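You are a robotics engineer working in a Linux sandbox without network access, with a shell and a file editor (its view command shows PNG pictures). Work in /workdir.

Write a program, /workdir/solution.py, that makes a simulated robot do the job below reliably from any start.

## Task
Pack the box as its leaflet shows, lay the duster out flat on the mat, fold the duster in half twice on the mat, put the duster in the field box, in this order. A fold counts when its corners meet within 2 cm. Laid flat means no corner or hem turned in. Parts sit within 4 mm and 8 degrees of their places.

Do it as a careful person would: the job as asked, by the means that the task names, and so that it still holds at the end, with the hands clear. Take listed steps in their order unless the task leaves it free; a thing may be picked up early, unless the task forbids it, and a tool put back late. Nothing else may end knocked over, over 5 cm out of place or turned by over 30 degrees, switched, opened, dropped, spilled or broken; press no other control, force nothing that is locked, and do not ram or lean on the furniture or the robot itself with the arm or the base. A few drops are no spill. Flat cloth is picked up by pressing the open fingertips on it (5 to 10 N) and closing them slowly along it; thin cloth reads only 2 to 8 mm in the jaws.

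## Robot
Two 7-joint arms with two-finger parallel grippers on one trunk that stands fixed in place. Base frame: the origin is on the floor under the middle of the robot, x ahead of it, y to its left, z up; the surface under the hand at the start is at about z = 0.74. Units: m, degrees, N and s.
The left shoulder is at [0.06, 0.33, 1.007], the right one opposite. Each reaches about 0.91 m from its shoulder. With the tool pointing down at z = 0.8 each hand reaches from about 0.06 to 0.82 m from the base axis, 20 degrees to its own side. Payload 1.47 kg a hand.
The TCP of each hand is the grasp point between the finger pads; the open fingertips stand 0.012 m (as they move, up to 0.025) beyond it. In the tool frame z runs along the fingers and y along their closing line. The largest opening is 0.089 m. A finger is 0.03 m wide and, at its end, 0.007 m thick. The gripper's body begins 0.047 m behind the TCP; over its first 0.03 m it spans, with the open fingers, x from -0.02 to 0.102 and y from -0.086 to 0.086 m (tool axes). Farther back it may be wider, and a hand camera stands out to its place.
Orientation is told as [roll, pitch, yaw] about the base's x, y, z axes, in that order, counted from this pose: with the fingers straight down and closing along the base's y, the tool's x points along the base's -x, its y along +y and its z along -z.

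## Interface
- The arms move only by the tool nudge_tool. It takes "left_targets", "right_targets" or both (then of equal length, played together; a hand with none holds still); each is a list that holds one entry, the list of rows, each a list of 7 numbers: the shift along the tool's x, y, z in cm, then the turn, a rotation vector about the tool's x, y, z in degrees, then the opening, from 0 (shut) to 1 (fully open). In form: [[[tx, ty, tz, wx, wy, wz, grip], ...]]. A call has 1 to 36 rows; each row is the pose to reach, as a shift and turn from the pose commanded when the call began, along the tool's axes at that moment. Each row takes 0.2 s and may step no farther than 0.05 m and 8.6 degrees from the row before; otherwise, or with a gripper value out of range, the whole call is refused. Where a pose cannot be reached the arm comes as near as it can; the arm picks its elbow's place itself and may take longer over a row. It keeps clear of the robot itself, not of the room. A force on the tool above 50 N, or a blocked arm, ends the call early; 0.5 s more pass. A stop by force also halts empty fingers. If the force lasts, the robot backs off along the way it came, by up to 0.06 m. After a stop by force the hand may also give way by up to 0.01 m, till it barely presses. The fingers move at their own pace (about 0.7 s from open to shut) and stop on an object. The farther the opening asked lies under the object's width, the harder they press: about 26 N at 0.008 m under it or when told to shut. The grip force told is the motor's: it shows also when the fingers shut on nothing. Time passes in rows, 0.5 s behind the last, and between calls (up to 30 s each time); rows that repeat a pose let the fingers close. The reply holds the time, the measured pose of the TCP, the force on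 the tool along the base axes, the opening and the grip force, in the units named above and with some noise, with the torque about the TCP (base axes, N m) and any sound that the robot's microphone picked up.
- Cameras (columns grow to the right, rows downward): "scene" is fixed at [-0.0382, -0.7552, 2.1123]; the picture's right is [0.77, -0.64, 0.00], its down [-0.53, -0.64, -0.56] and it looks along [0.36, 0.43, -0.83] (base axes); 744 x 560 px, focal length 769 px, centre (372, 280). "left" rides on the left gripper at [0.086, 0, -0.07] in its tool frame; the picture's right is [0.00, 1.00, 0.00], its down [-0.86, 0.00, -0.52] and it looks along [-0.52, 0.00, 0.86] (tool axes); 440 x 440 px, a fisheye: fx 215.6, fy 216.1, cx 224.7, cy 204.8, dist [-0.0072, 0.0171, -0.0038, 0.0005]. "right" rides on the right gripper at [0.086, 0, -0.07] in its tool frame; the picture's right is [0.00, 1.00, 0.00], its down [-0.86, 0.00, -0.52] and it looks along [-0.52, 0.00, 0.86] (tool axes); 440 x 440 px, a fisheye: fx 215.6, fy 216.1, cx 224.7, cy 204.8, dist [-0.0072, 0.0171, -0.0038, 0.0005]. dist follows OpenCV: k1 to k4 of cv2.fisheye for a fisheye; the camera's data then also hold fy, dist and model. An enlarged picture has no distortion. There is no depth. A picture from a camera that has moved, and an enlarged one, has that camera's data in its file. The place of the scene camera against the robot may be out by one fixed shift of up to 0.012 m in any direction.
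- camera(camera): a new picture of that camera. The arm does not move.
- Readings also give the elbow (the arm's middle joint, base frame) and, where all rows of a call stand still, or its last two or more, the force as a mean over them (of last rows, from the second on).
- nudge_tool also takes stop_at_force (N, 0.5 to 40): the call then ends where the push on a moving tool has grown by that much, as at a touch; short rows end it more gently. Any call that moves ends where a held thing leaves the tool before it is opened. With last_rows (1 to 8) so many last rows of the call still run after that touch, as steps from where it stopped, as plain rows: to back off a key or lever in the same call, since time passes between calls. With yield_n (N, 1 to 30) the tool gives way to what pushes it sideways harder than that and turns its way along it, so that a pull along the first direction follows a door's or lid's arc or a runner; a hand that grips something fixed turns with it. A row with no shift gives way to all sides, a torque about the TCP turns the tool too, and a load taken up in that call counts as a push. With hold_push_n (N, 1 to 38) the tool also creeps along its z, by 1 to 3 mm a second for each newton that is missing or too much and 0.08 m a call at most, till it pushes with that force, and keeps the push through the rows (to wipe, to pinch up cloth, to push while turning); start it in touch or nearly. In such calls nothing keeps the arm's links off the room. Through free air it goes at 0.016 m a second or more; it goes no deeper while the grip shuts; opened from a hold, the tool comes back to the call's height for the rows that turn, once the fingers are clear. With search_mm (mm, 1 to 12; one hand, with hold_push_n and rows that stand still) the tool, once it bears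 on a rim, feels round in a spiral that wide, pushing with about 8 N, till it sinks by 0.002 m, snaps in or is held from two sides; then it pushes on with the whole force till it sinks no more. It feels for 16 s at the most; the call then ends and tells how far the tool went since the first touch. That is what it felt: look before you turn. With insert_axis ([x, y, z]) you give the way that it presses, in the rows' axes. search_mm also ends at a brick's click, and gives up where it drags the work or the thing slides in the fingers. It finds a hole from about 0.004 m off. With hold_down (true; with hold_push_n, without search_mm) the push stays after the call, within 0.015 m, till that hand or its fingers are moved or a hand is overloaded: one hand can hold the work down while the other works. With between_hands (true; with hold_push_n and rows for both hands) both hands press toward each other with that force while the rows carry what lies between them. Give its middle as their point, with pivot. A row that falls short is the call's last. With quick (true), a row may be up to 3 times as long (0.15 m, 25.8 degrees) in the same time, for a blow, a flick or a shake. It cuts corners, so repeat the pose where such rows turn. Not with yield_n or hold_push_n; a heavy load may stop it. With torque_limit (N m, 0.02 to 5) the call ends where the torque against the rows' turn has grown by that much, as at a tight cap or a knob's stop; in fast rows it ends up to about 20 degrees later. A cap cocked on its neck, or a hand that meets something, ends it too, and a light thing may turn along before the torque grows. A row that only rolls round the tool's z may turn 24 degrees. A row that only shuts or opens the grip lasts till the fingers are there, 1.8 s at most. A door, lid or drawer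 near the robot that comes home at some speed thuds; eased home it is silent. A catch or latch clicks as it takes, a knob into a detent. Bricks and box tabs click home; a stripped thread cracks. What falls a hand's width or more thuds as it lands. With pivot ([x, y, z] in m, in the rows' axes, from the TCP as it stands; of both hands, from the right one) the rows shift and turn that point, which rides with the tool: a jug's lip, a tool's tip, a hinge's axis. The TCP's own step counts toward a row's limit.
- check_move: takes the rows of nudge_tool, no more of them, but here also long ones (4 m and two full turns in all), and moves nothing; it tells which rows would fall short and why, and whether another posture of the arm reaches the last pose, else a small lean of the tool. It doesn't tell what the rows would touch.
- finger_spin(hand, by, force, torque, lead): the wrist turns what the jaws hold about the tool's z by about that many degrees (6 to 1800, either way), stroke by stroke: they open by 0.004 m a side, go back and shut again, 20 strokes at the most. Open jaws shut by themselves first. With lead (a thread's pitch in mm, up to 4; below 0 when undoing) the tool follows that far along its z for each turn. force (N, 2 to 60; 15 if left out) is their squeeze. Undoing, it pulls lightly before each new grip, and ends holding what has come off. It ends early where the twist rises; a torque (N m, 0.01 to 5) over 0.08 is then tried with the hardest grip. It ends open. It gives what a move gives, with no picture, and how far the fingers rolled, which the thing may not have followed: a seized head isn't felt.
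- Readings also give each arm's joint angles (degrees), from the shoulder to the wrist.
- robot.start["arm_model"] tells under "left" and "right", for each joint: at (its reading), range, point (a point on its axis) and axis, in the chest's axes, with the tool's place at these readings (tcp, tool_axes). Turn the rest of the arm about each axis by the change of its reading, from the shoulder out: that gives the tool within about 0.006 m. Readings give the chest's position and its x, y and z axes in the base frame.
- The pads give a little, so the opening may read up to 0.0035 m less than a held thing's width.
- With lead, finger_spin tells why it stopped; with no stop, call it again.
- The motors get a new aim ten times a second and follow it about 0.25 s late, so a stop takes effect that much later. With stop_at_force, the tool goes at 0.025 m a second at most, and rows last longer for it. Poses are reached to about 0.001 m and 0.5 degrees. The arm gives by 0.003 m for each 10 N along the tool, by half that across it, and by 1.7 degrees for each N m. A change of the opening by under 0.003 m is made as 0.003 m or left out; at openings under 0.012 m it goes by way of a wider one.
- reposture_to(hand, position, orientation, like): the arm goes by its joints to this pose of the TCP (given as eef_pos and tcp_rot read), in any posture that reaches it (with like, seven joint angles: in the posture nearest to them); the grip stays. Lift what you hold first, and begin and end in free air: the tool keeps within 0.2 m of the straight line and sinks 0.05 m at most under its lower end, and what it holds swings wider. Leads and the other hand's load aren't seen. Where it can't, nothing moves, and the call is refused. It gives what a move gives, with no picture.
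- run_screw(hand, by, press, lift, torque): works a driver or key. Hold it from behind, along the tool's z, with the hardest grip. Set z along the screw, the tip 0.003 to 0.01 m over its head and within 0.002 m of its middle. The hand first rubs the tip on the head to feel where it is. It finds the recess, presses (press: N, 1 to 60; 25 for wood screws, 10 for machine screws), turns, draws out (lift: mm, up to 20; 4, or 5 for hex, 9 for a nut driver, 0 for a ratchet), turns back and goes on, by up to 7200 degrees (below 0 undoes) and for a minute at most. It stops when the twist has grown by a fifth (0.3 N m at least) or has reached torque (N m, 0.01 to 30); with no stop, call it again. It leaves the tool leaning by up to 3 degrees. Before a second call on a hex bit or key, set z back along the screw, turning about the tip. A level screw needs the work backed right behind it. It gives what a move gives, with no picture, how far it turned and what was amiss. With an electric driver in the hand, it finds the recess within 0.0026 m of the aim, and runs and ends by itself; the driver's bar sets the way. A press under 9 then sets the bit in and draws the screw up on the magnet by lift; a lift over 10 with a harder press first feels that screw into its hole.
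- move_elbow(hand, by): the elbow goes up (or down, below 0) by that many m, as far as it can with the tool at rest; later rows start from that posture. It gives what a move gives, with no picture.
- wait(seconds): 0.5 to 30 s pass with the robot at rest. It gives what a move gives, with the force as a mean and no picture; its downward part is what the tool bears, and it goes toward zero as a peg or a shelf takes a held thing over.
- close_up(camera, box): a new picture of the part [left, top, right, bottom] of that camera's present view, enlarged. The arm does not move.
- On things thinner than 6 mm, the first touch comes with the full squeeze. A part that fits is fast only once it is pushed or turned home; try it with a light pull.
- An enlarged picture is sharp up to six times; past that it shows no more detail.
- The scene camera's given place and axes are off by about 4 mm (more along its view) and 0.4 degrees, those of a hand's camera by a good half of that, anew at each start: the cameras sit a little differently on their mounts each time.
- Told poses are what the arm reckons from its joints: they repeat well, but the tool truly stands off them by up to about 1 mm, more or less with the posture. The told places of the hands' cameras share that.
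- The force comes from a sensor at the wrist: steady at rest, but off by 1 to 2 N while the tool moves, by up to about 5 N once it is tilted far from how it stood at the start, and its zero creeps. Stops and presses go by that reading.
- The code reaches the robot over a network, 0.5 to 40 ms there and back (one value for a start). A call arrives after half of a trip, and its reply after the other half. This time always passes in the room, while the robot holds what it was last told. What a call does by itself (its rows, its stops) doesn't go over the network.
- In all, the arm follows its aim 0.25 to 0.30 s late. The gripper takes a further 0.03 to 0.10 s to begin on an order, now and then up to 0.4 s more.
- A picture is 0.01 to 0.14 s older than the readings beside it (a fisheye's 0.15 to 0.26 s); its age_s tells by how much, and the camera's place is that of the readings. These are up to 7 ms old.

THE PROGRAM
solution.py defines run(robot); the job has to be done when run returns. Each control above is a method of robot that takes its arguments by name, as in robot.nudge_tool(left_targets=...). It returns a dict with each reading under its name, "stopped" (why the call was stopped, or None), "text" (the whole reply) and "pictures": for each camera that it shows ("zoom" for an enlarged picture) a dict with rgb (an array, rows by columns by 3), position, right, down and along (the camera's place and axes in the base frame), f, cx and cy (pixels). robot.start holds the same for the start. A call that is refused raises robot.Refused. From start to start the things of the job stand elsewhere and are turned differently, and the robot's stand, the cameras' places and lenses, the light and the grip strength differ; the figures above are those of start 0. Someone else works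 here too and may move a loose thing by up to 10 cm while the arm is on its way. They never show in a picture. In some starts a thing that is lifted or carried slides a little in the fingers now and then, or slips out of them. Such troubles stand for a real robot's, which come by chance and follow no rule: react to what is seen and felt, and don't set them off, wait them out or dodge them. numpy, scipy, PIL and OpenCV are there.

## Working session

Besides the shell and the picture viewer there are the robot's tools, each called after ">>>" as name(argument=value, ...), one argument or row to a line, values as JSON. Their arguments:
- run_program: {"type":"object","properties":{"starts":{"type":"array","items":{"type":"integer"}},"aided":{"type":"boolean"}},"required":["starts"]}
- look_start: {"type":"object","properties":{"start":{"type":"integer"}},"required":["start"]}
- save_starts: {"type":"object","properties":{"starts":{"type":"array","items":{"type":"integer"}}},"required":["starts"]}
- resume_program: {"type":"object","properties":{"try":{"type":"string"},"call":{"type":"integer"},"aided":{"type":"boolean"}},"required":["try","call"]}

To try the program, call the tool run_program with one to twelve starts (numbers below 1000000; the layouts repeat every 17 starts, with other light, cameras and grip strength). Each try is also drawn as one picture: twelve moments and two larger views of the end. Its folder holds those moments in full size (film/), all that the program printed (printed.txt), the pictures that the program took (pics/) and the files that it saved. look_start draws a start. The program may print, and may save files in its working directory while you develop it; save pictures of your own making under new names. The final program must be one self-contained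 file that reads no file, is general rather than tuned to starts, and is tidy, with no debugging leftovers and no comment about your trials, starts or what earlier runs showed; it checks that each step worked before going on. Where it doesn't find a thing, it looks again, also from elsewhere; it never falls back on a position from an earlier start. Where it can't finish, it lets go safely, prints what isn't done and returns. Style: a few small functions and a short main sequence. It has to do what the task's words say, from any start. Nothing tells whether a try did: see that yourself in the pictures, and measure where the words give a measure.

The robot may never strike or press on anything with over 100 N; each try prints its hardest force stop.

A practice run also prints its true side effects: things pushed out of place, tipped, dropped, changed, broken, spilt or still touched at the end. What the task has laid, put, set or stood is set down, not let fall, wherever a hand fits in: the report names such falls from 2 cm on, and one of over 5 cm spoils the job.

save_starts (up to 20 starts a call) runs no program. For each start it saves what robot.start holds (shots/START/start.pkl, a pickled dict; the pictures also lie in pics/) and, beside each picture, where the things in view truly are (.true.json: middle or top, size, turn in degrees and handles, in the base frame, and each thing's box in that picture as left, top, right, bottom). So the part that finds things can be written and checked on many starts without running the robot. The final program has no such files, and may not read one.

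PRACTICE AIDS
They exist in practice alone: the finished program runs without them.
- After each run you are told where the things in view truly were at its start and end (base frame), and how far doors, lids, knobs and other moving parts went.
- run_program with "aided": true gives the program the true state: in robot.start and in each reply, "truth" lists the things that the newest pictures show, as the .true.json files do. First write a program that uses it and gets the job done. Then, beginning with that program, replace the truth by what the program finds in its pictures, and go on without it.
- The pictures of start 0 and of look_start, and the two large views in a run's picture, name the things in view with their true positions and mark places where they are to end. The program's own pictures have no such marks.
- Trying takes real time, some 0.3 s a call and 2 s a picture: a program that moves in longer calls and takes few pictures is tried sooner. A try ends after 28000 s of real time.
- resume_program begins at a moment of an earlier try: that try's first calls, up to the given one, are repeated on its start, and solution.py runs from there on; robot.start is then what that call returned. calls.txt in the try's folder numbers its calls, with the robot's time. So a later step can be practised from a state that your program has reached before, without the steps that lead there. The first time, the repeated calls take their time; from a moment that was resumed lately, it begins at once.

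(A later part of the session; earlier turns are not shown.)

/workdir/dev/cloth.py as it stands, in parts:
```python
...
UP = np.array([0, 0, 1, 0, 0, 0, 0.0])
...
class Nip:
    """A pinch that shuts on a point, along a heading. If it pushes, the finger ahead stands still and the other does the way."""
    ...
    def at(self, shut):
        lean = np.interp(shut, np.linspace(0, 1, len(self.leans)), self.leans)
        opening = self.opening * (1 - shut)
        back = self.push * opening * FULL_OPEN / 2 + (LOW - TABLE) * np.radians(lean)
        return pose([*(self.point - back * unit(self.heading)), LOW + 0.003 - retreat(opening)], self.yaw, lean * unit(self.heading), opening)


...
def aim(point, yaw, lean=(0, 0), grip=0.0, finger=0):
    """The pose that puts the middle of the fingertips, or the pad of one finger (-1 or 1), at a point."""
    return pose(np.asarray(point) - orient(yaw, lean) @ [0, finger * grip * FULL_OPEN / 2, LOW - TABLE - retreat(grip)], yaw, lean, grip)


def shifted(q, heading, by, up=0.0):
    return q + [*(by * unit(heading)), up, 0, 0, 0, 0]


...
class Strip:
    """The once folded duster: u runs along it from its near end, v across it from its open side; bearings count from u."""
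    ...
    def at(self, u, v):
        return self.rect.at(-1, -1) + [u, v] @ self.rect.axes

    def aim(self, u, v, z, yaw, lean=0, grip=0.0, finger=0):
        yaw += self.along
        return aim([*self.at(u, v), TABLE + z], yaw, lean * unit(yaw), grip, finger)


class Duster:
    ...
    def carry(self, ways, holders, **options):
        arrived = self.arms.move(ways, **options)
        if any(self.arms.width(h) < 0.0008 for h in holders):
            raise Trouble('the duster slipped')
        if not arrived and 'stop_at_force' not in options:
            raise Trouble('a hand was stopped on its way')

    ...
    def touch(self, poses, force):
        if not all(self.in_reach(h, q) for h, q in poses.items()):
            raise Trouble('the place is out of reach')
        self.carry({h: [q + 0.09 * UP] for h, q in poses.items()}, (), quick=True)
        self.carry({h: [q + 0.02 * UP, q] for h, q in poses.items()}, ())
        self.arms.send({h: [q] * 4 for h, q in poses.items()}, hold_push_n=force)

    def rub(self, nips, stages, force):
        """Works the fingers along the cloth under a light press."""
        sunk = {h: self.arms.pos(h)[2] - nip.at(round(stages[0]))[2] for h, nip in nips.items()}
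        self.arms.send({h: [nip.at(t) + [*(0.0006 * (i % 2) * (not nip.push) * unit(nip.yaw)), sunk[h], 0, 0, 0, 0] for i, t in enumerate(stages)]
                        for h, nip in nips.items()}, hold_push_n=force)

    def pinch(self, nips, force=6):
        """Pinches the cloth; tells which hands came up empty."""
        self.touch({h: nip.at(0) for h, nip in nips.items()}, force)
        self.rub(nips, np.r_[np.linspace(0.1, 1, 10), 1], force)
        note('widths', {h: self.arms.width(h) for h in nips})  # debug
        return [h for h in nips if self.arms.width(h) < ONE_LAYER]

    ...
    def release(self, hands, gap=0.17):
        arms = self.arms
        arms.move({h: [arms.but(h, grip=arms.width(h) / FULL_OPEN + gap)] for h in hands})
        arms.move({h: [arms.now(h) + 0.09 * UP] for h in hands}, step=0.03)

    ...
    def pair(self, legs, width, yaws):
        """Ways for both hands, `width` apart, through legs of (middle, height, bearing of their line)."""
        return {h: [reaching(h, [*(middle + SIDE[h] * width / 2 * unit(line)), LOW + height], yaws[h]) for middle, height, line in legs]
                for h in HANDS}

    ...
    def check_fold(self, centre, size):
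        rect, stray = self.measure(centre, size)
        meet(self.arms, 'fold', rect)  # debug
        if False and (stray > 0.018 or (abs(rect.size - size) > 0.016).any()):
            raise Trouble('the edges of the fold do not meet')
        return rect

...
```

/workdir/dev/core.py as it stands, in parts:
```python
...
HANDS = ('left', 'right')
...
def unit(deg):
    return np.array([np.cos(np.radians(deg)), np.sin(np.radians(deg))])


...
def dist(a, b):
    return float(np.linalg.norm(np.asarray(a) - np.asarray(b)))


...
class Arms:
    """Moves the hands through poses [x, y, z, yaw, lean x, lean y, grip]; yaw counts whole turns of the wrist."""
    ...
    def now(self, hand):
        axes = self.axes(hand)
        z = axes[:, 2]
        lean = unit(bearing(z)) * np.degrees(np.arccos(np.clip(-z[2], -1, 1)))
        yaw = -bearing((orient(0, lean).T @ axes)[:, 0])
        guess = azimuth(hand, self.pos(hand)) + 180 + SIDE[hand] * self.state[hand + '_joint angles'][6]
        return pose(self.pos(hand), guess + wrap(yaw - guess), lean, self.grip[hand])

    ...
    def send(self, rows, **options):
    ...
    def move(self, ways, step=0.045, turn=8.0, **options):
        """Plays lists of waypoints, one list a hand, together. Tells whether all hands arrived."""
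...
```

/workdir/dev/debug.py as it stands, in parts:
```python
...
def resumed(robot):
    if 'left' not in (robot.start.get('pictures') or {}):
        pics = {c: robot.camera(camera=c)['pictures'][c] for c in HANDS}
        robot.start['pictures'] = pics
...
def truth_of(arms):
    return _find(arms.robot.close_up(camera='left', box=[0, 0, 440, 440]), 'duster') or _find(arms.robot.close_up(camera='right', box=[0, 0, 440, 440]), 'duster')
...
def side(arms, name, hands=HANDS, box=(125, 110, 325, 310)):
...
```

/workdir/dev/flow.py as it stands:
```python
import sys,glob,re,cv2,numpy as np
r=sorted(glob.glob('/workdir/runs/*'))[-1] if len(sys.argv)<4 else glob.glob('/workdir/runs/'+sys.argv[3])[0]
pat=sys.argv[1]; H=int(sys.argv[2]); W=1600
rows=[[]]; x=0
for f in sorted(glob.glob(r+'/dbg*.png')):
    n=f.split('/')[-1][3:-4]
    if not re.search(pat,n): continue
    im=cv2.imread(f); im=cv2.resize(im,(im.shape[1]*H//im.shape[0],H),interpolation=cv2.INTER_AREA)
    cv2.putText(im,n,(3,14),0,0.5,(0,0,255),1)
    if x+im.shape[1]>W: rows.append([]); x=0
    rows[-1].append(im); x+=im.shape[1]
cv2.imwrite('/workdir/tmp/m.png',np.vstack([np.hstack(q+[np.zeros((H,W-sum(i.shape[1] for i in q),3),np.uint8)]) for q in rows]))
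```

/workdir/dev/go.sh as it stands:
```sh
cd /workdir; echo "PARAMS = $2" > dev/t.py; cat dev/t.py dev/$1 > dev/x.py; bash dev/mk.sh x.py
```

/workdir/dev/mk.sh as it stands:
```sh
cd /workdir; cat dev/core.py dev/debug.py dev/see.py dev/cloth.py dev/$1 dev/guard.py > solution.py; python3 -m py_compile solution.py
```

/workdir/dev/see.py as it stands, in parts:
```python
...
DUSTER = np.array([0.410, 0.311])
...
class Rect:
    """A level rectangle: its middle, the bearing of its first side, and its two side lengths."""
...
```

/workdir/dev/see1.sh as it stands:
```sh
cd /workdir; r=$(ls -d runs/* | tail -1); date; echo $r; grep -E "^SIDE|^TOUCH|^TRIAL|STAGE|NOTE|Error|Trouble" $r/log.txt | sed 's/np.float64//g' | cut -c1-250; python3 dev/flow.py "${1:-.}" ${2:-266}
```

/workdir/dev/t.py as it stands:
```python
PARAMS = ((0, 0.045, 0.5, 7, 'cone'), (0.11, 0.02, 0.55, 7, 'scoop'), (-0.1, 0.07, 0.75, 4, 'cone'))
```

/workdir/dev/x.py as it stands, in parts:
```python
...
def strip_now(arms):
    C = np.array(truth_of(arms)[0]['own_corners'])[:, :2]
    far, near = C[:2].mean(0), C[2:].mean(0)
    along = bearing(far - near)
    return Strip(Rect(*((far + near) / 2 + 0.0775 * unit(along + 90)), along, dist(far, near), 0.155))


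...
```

>>> resume_program(
  try="020_start4",
  call=83,
  aided=true,
)

```text
start 4: the program ran to its end; ended at 261 s after 67 calls; force stops 0; side effects: none; picture: runs/041_start4/film.png
truly, at the start (base frame, m): flight pack middle [0.573, -0.399, 0.795], turned -76.0 degrees; flight pack middle [0.629, -0.392, 0.795], turned -90.0 degrees; glue bottle middle [0.649, -0.498, 0.791], turned 60.0 degrees; propeller tube middle [0.657, -0.307, 0.807], turned -171.0 degrees; cell checker middle [0.582, -0.488, 0.778], turned 131.0 degrees; duster middle [0.688, 0.021, 0.763], its own corners [[0.624, 0.107, 0.741], [0.597, 0.017, 0.748], [0.799, -0.068, 0.741], [0.64, 0.078, 0.784]], 18% lying open; mat top [0.482, 0.024, 0.74], turned -90.0 degrees; field box top [0.343, -0.421, 0.746], turned -90.0 degrees; field box middle [0.375, -0.421, 0.763], turned -90.0 degrees; field box leaflet middle [0.861, -0.318, 0.873], turned -95.0 degrees; teal t-shirt middle [0.881, 0.114, 0.779], its own corners (two of the hem, then the upper outer ends) [[0.8, 0.119, 0.746], [0.876, 0.137, 0.745], [0.897, 0.015, 0.745], [0.82, 0.187, 0.747]], the middle of its top edge [0.973, 0.061, 0.746], 17% lying open; laundry tub middle [0.872, 0.104, 0.782], turned -90.0 degrees; folded teal t-shirt middle [0.378, 0.461, 0.771], turned -89.0 degrees; folded teal t-shirt middle [0.376, 0.453, 0.75], turned -91.0 degrees
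truly, at the end (base frame, m): flight pack middle [0.573, -0.399, 0.795], turned -76.0 degrees; flight pack middle [0.629, -0.392, 0.795], turned -90.0 degrees; glue bottle middle [0.649, -0.498, 0.791], turned 60.0 degrees; propeller tube middle [0.657, -0.307, 0.807], turned -171.0 degrees; cell checker middle [0.582, -0.488, 0.778], turned 131.0 degrees; duster middle [0.437, 0.07, 0.749], its own corners [[0.598, 0.058, 0.741], [0.62, 0.063, 0.747], [0.348, -0.009, 0.741], [0.355, 0.026, 0.741]], 37% lying open; mat top [0.482, 0.024, 0.74], turned -90.0 degrees; field box top [0.343, -0.421, 0.746], turned -90.0 degrees; folded teal t-shirt middle [0.376, 0.453, 0.75], turned -91.0 degrees; folded teal t-shirt middle [0.378, 0.461, 0.771], turned -89.0 degrees; field box middle [0.375, -0.421, 0.763], turned -90.0 degrees
```

```bash
cd /workdir; bash dev/see1.sh '.' 400
```

```text
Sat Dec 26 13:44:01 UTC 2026
runs/041_start4
SIDE ----- (0, 0.045, 0.5, 7, 'cone')
SIDE before {'left': 0.0032, 'right': 0.0448} [[0.652, 0.092, 0.743], [0.649, 0.087, 0.747], [0.275, -0.05, 0.746], [0.28, -0.046, 0.741]]
SIDE pinched {'left': 0.0032, 'right': 0.0088} [[0.645, 0.085, 0.743], [0.636, 0.074, 0.748], [0.296, -0.055, 0.747], [0.293, -0.048, 0.741]]
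SIDE half {'left': 0.0032, 'right': 0.004} [[0.618, 0.065, 0.743], [0.609, 0.053, 0.748], [0.329, -0.055, 0.747], [0.326, -0.048, 0.741]]
SIDE ----- (0.11, 0.02, 0.55, 7, 'scoop')
SIDE scooped {'left': 0.0888, 'right': 0.0027} [[0.609, 0.091, 0.759], [0.604, 0.079, 0.758], [0.322, -0.06, 0.745], [0.325, -0.051, 0.741]]
SIDE held 0.0027
SIDE before {'left': 0.0448, 'right': 0.048} [[0.627, 0.068, 0.741], [0.615, 0.058, 0.748], [0.322, -0.06, 0.745], [0.325, -0.051, 0.741]]
SIDE pinched {'left': 0.0036, 'right': 0.0052} [[0.613, 0.061, 0.741], [0.598, 0.054, 0.748], [0.322, -0.06, 0.745], [0.325, -0.051, 0.741]]
SIDE half {'left': 0.0036, 'right': 0.0032} [[0.583, 0.052, 0.772], [0.591, 0.052, 0.795], [0.322, -0.06, 0.745], [0.325, -0.051, 0.741]]
SIDE ----- (-0.1, 0.07, 0.75, 4, 'cone')
SIDE before {'left': 0.004, 'right': 0.0668} [[0.597, 0.058, 0.741], [0.62, 0.063, 0.747], [0.297, -0.013, 0.743], [0.304, -0.011, 0.741]]
SIDE pinched {'left': 0.004, 'right': 0.0076} [[0.597, 0.058, 0.741], [0.62, 0.063, 0.747], [0.315, -0.01, 0.742], [0.321, 0.008, 0.741]]
SIDE half {'left': 0.004, 'right': 0.004} [[0.597, 0.058, 0.741], [0.62, 0.063, 0.747], [0.346, -0.001, 0.79], [0.363, 0.022, 0.795]]
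```

View /workdir/tmp/m.png

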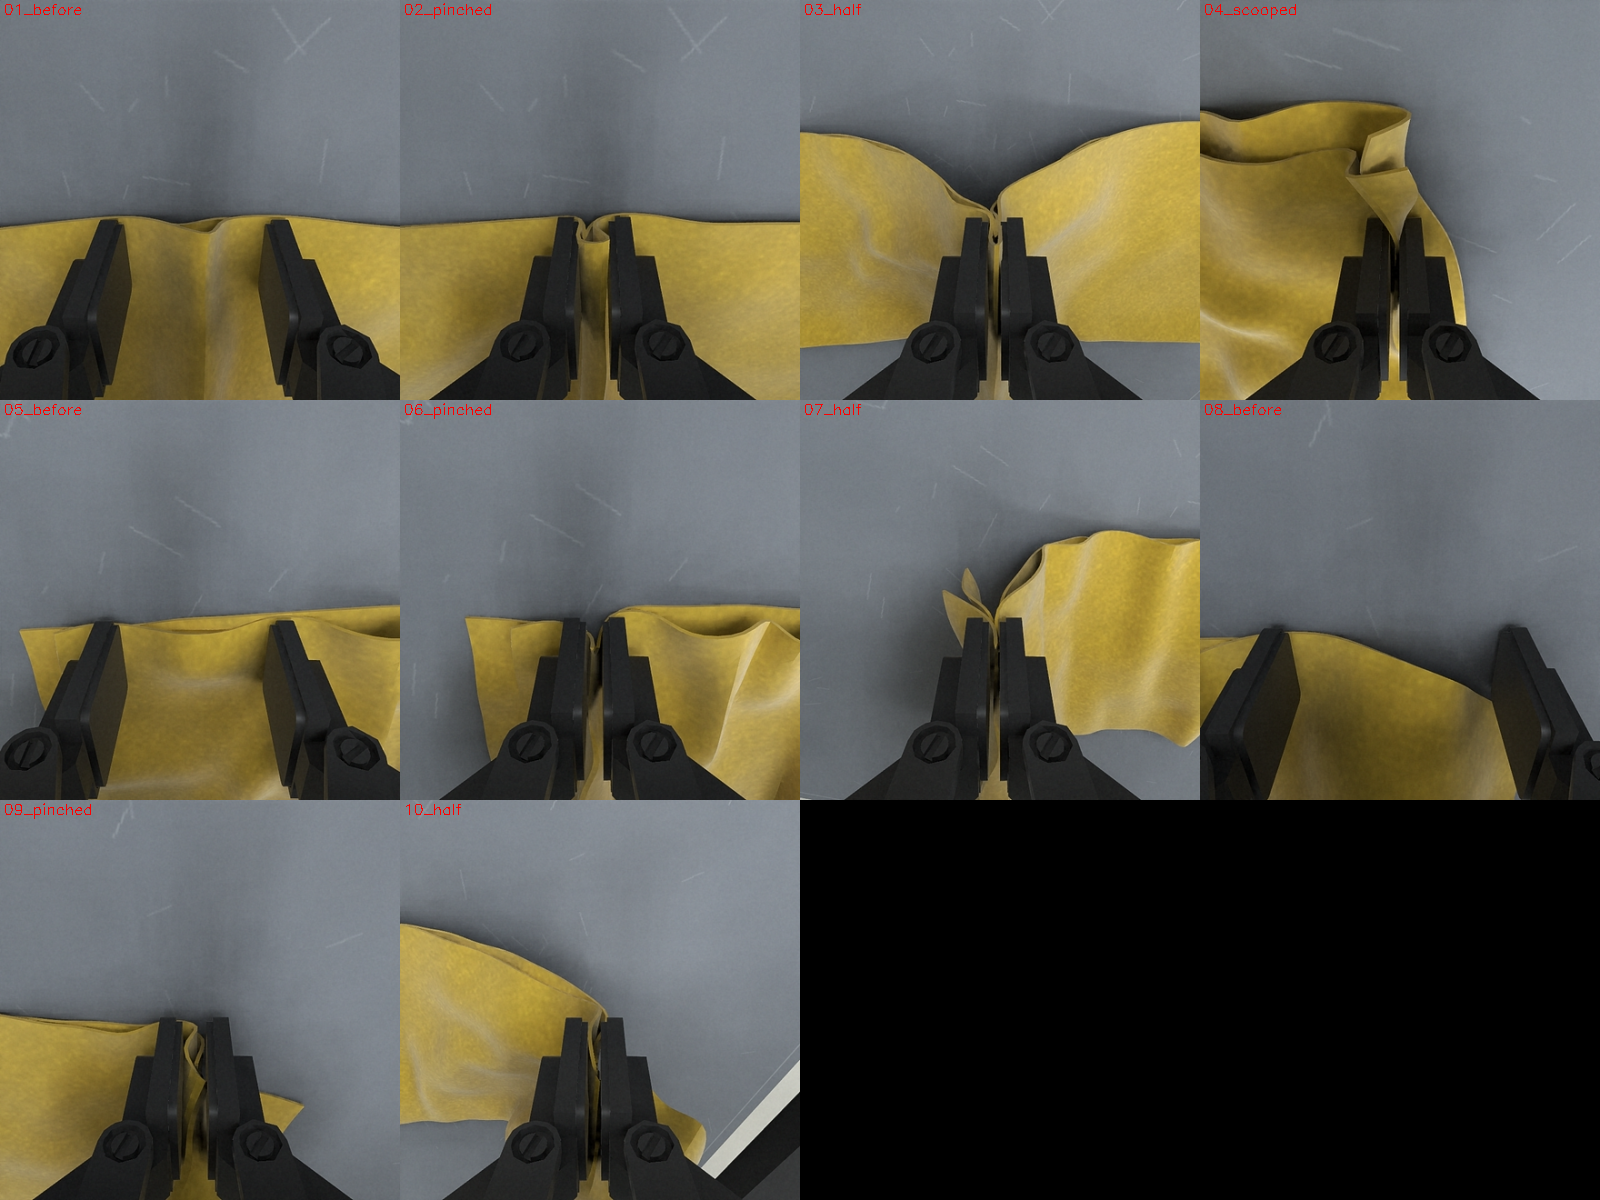

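```bash
cd /workdir; cat > dev/x15.py <<'E'


CAP = 999
def fold2(d, rect, lift, opening, force):
    arms = d.arms
    s = Strip(rect)
    u = s.length / 2
    left = Nip(s.at(u, s.width - 0.016), s.along, s.along + 270)
    right = Nip(s.at(u, 0.014), s.along, s.along + 90, opening)
    d.carry({'left': [left.at(0) + 0.09 * UP], 'right': [shifted(right.at(0), s.along - 90, 0.06, 0.09)]}, (), quick=True)
    d.pinch({'left': left}, 7)
    arms.move({'left': [shifted(arms.now('left'), s.along - 90, 0.15 * lift, lift)]}, step=0.02)
    d.touch({'right': right.at(0)}, force)
    side(arms, 'before', ['right'])
    d.rub({'right': right}, np.r_[np.linspace(0.1, 1, 10), 1], force)
    side(arms, 'pinched', ['right'])
    yaws = {'left': left.yaw, 'right': right.yaw}
    line, way = s.along + 90, unit(s.along + 180)
    width, centre = dist(left.point, right.point), (left.point + right.point) / 2
    def go(legs, name, hands=HANDS, **k):
        d.carry(d.pair([(centre + t * way, z, line) for t, z in legs], width, yaws), HANDS, **k)
        side(arms, name, hands, box=(90, 60, 360, 330))
    go([(0, 0.09)], 'half', ['right'], step=0.025)
    go([(0, 0.21), (-0.13, 0.21)], 'hang', step=0.03)
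    go([(-0.13, 0.19), (-0.07, 0.16), (0, 0.08)], 'drag', step=0.025)
    go([(0.09, 0.02), (0.125, 0.007)], 'down', step=0.025)
    d.release(HANDS)
    side(arms, 'off', box=(90, 60, 360, 330))
    return d.check_fold(rect.centre + 0.04 * way, DUSTER * 0.51)


def run(robot):
    resumed(robot)
    arms = Arms(robot)
    d = Duster(arms, [0.482, 0.024])
    fold2(d, Rect(0.4405, 0.072, 20.2, 0.416, 0.157), *PARAMS)
E
bash dev/go.sh x15.py "(0.06, 0.5, 5)"
```

```text
(no output)
```

>>> resume_program(
  try="020_start4",
  call=83,
  aided=true,
)

```text
start 4: the program ran to its end; ended at 205 s after 36 calls; force stops 0; side effects: none; picture: runs/042_start4/film.png
truly, at the start (base frame, m): flight pack middle [0.573, -0.399, 0.795], turned -76.0 degrees; flight pack middle [0.629, -0.392, 0.795], turned -90.0 degrees; glue bottle middle [0.649, -0.498, 0.791], turned 60.0 degrees; propeller tube middle [0.657, -0.307, 0.807], turned -171.0 degrees; cell checker middle [0.582, -0.488, 0.778], turned 131.0 degrees; duster middle [0.688, 0.021, 0.763], its own corners [[0.624, 0.107, 0.741], [0.597, 0.017, 0.748], [0.799, -0.068, 0.741], [0.64, 0.078, 0.784]], 18% lying open; mat top [0.482, 0.024, 0.74], turned -90.0 degrees; field box top [0.343, -0.421, 0.746], turned -90.0 degrees; field box middle [0.375, -0.421, 0.763], turned -90.0 degrees; field box leaflet middle [0.861, -0.318, 0.873], turned -95.0 degrees; teal t-shirt middle [0.881, 0.114, 0.779], its own corners (two of the hem, then the upper outer ends) [[0.8, 0.119, 0.746], [0.876, 0.137, 0.745], [0.897, 0.015, 0.745], [0.82, 0.187, 0.747]], the middle of its top edge [0.973, 0.061, 0.746], 17% lying open; laundry tub middle [0.872, 0.104, 0.782], turned -90.0 degrees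; folded teal t-shirt middle [0.378, 0.461, 0.771], turned -89.0 degrees; folded teal t-shirt middle [0.376, 0.453, 0.75], turned -91.0 degrees
truly, at the end (base frame, m): flight pack middle [0.573, -0.399, 0.795], turned -76.0 degrees; flight pack middle [0.629, -0.392, 0.795], turned -90.0 degrees; glue bottle middle [0.649, -0.498, 0.791], turned 60.0 degrees; propeller tube middle [0.657, -0.307, 0.807], turned -171.0 degrees; cell checker middle [0.582, -0.488, 0.778], turned 131.0 degrees; duster middle [0.403, 0.049, 0.746], its own corners [[0.529, 0.016, 0.747], [0.515, 0.004, 0.751], [0.503, -0.019, 0.741], [0.515, 0.009, 0.749]], 27% lying open; mat top [0.482, 0.024, 0.74], turned -90.0 degrees; field box top [0.343, -0.421, 0.746], turned -90.0 degrees; field box middle [0.375, -0.421, 0.763], turned -90.0 degrees
```

```bash
cd /workdir; bash dev/see1.sh '.' 266
```

```text
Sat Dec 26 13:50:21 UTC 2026
runs/042_start4
SIDE before {'left': 0.002, 'right': 0.0444} [[0.644, 0.092, 0.744], [0.639, 0.086, 0.748], [0.284, -0.05, 0.747], [0.286, -0.046, 0.741]]
SIDE pinched {'left': 0.002, 'right': 0.0048} [[0.632, 0.077, 0.743], [0.623, 0.066, 0.748], [0.316, -0.062, 0.747], [0.295, -0.047, 0.741]]
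SIDE half {'left': 0.002, 'right': 0.0048} [[0.605, 0.055, 0.743], [0.594, 0.045, 0.748], [0.358, -0.063, 0.747], [0.336, -0.049, 0.741]]
SIDE hang {'left': 0.002, 'right': 0.0048} [[0.57, 0.039, 0.762], [0.584, 0.034, 0.78], [0.567, 0.004, 0.794], [0.584, 0.029, 0.776]]
SIDE drag {'left': 0.002, 'right': 0.0048} [[0.591, 0.041, 0.744], [0.579, 0.032, 0.75], [0.55, 0.0, 0.741], [0.571, 0.032, 0.749]]
SIDE down {'left': 0.0024, 'right': 0.004} [[0.529, 0.016, 0.747], [0.514, 0.003, 0.751], [0.503, -0.019, 0.741], [0.515, 0.008, 0.748]]
SIDE off {'left': 0.0172, 'right': 0.0192} [[0.529, 0.016, 0.747], [0.515, 0.004, 0.751], [0.503, -0.019, 0.741], [0.515, 0.009, 0.749]]
STAGE fold 205 s [0.215 0.168] d [5, 15, 18, 27, 31, 44] top 0.779 open 0.27
```

View /workdir/tmp/m.png

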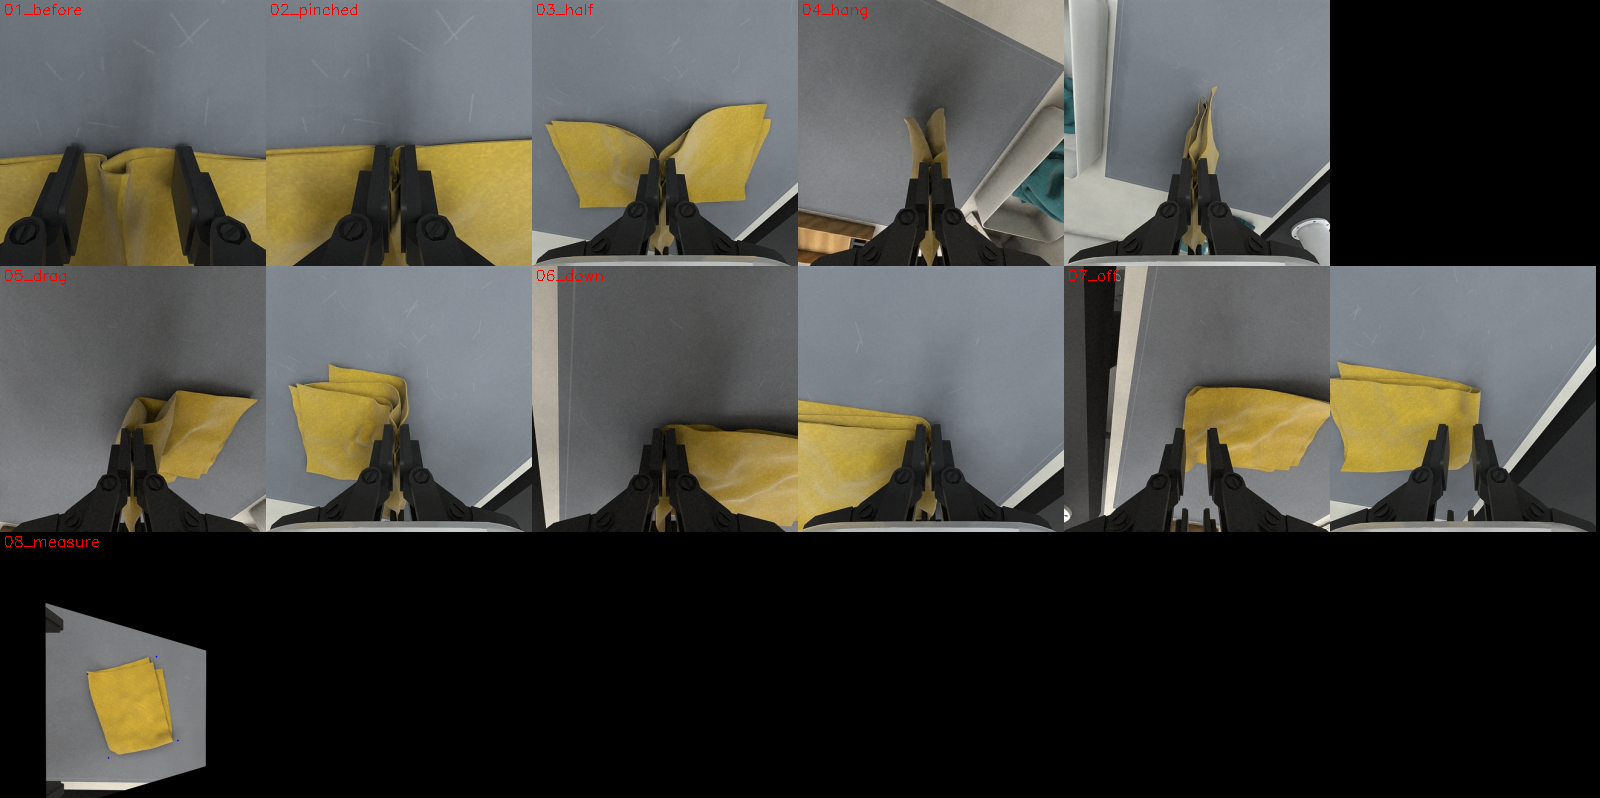

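```bash
cd /workdir; python3 - <<'E'
s=open('dev/x15.py').read()
a=s.index("def fold2"); b=s.index("    yaws = {")
s=s[:a]+'''def fold2(d, rect, lift, back, opening, hover, lean, inset):
    arms = d.arms
    s = Strip(rect)
    u = s.length / 2
    left = Nip(s.at(u, s.width - 0.016), s.along, s.along + 270)
    right = Nip(s.at(u, 0.014), s.along, s.along + 90, opening)
    d.carry({'left': [left.at(0) + 0.09 * UP], 'right': [shifted(right.at(0), s.along - 90, 0.06, 0.09)]}, (), quick=True)
    d.pinch({'left': left}, 7)
    arms.move({'left': [s.aim(u, s.width - 0.016 - back, lift, 270)]}, step=0.02)
    rq = lambda z, grip: s.aim(u, inset, z + 0.015 * np.sin(np.radians(lean)), 90, lean, grip)
    d.carry({'right': [rq(0.05, opening), rq(hover, opening)]}, ())
    side(arms, 'before', ['right'])
    arms.send({'right': [rq(hover, opening * t) for t in (0.85, 0.7, 0.55, 0.4, 0.25, 0.1, 0, 0)]})
    side(arms, 'pinched', ['right'])
'''+s[b:]
s=s.replace('''    go([(0, 0.21), (-0.13''','''    C = np.array(truth_of(arms)[0]['own_corners'])
    if max(dist(C[0], C[1]), dist(C[2], C[3])) > 0.017 or arms.width('right') < 0.003:
        return
    go([(0, 0.21), (-0.13''')
open('dev/x16.py','w').write(s)
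E
bash dev/go.sh x16.py "(0.085, 0.012, 0.6, 0.005, 12, 0.018)"
```

```text
(no output)
```

>>> resume_program(
  try="020_start4",
  call=83,
  aided=true,
)

```text
start 4: the program ran to its end; ended at 198 s after 16 calls; force stops 0; side effects: pit cloth is still touched; picture: runs/043_start4/film.png
truly, at the start (base frame, m): flight pack middle [0.573, -0.399, 0.795], turned -76.0 degrees; flight pack middle [0.629, -0.392, 0.795], turned -90.0 degrees; glue bottle middle [0.649, -0.498, 0.791], turned 60.0 degrees; propeller tube middle [0.657, -0.307, 0.807], turned -171.0 degrees; cell checker middle [0.582, -0.488, 0.778], turned 131.0 degrees; duster middle [0.688, 0.021, 0.763], its own corners [[0.624, 0.107, 0.741], [0.597, 0.017, 0.748], [0.799, -0.068, 0.741], [0.64, 0.078, 0.784]], 18% lying open; mat top [0.482, 0.024, 0.74], turned -90.0 degrees; field box top [0.343, -0.421, 0.746], turned -90.0 degrees; field box middle [0.375, -0.421, 0.763], turned -90.0 degrees; field box leaflet middle [0.861, -0.318, 0.873], turned -95.0 degrees; teal t-shirt middle [0.881, 0.114, 0.779], its own corners (two of the hem, then the upper outer ends) [[0.8, 0.119, 0.746], [0.876, 0.137, 0.745], [0.897, 0.015, 0.745], [0.82, 0.187, 0.747]], the middle of its top edge [0.973, 0.061, 0.746], 17% lying open; laundry tub middle [0.872, 0.104, 0.782], turned -90.0 degrees; folded teal t-shirt middle [0.378, 0.461, 0.771], turned -89.0 degrees; folded teal t-shirt middle [0.376, 0.453, 0.75], turned -91.0 degrees
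truly, at the end (base frame, m): flight pack middle [0.629, -0.392, 0.795], turned -90.0 degrees; glue bottle middle [0.649, -0.498, 0.791], turned 60.0 degrees; propeller tube middle [0.657, -0.307, 0.807], turned -171.0 degrees; cell checker middle [0.582, -0.488, 0.778], turned 131.0 degrees; duster middle [0.444, 0.072, 0.776], its own corners [[0.606, 0.069, 0.743], [0.578, 0.041, 0.745], [0.37, -0.056, 0.746], [0.364, -0.051, 0.741]], 33% lying open; mat top [0.482, 0.024, 0.74], turned -90.0 degrees; field box top [0.343, -0.421, 0.746], turned -90.0 degrees; folded teal t-shirt middle [0.378, 0.461, 0.771], turned -89.0 degrees; folded teal t-shirt middle [0.376, 0.453, 0.75], turned -91.0 degrees; laundry tub middle [0.872, 0.104, 0.782], turned -90.0 degrees; teal t-shirt middle [0.881, 0.114, 0.779], its own corners (two of the hem, then the upper outer ends) [[0.8, 0.119, 0.746], [0.876, 0.137, 0.745], [0.897, 0.015, 0.745], [0.82, 0.187, 0.747]], the middle of its top edge [0.973, 0.061, 0.746], 17% lying open; field box middle [0.375, -0.421, 0.763], turned -90.0 degrees
```

```bash
cd /workdir; bash dev/see1.sh '.' 266
```

```text
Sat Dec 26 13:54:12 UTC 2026
runs/043_start4
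SIDE before {'left': 0.002, 'right': 0.0532} [[0.635, 0.096, 0.744], [0.625, 0.086, 0.748], [0.295, -0.043, 0.747], [0.296, -0.038, 0.741]]
SIDE pinched {'left': 0.002, 'right': 0.004} [[0.63, 0.093, 0.744], [0.613, 0.075, 0.748], [0.315, -0.044, 0.746], [0.31, -0.039, 0.741]]
SIDE half {'left': 0.002, 'right': 0.004} [[0.606, 0.069, 0.743], [0.578, 0.041, 0.745], [0.37, -0.056, 0.746], [0.364, -0.051, 0.741]]
```

View /workdir/tmp/m.png

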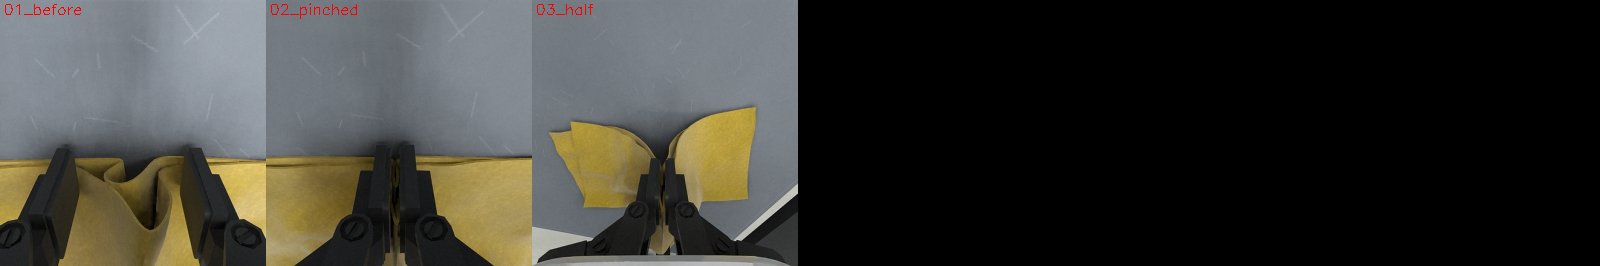

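```bash
cd /workdir; python3 - <<'E'
import cv2,glob,numpy as np
fs=sorted(glob.glob('/workdir/runs/043_start4/dbg*'))
ims=[cv2.resize(cv2.imread(fs[0])[200:440,60:380],None,fx=2.5,fy=2.5,interpolation=cv2.INTER_CUBIC),cv2.resize(cv2.imread(fs[2])[120:360,60:380],None,fx=2.5,fy=2.5,interpolation=cv2.INTER_CUBIC)]
cv2.imwrite('/workdir/tmp/m.png',np.hstack(ims))
E
```

```text
(no output)
```

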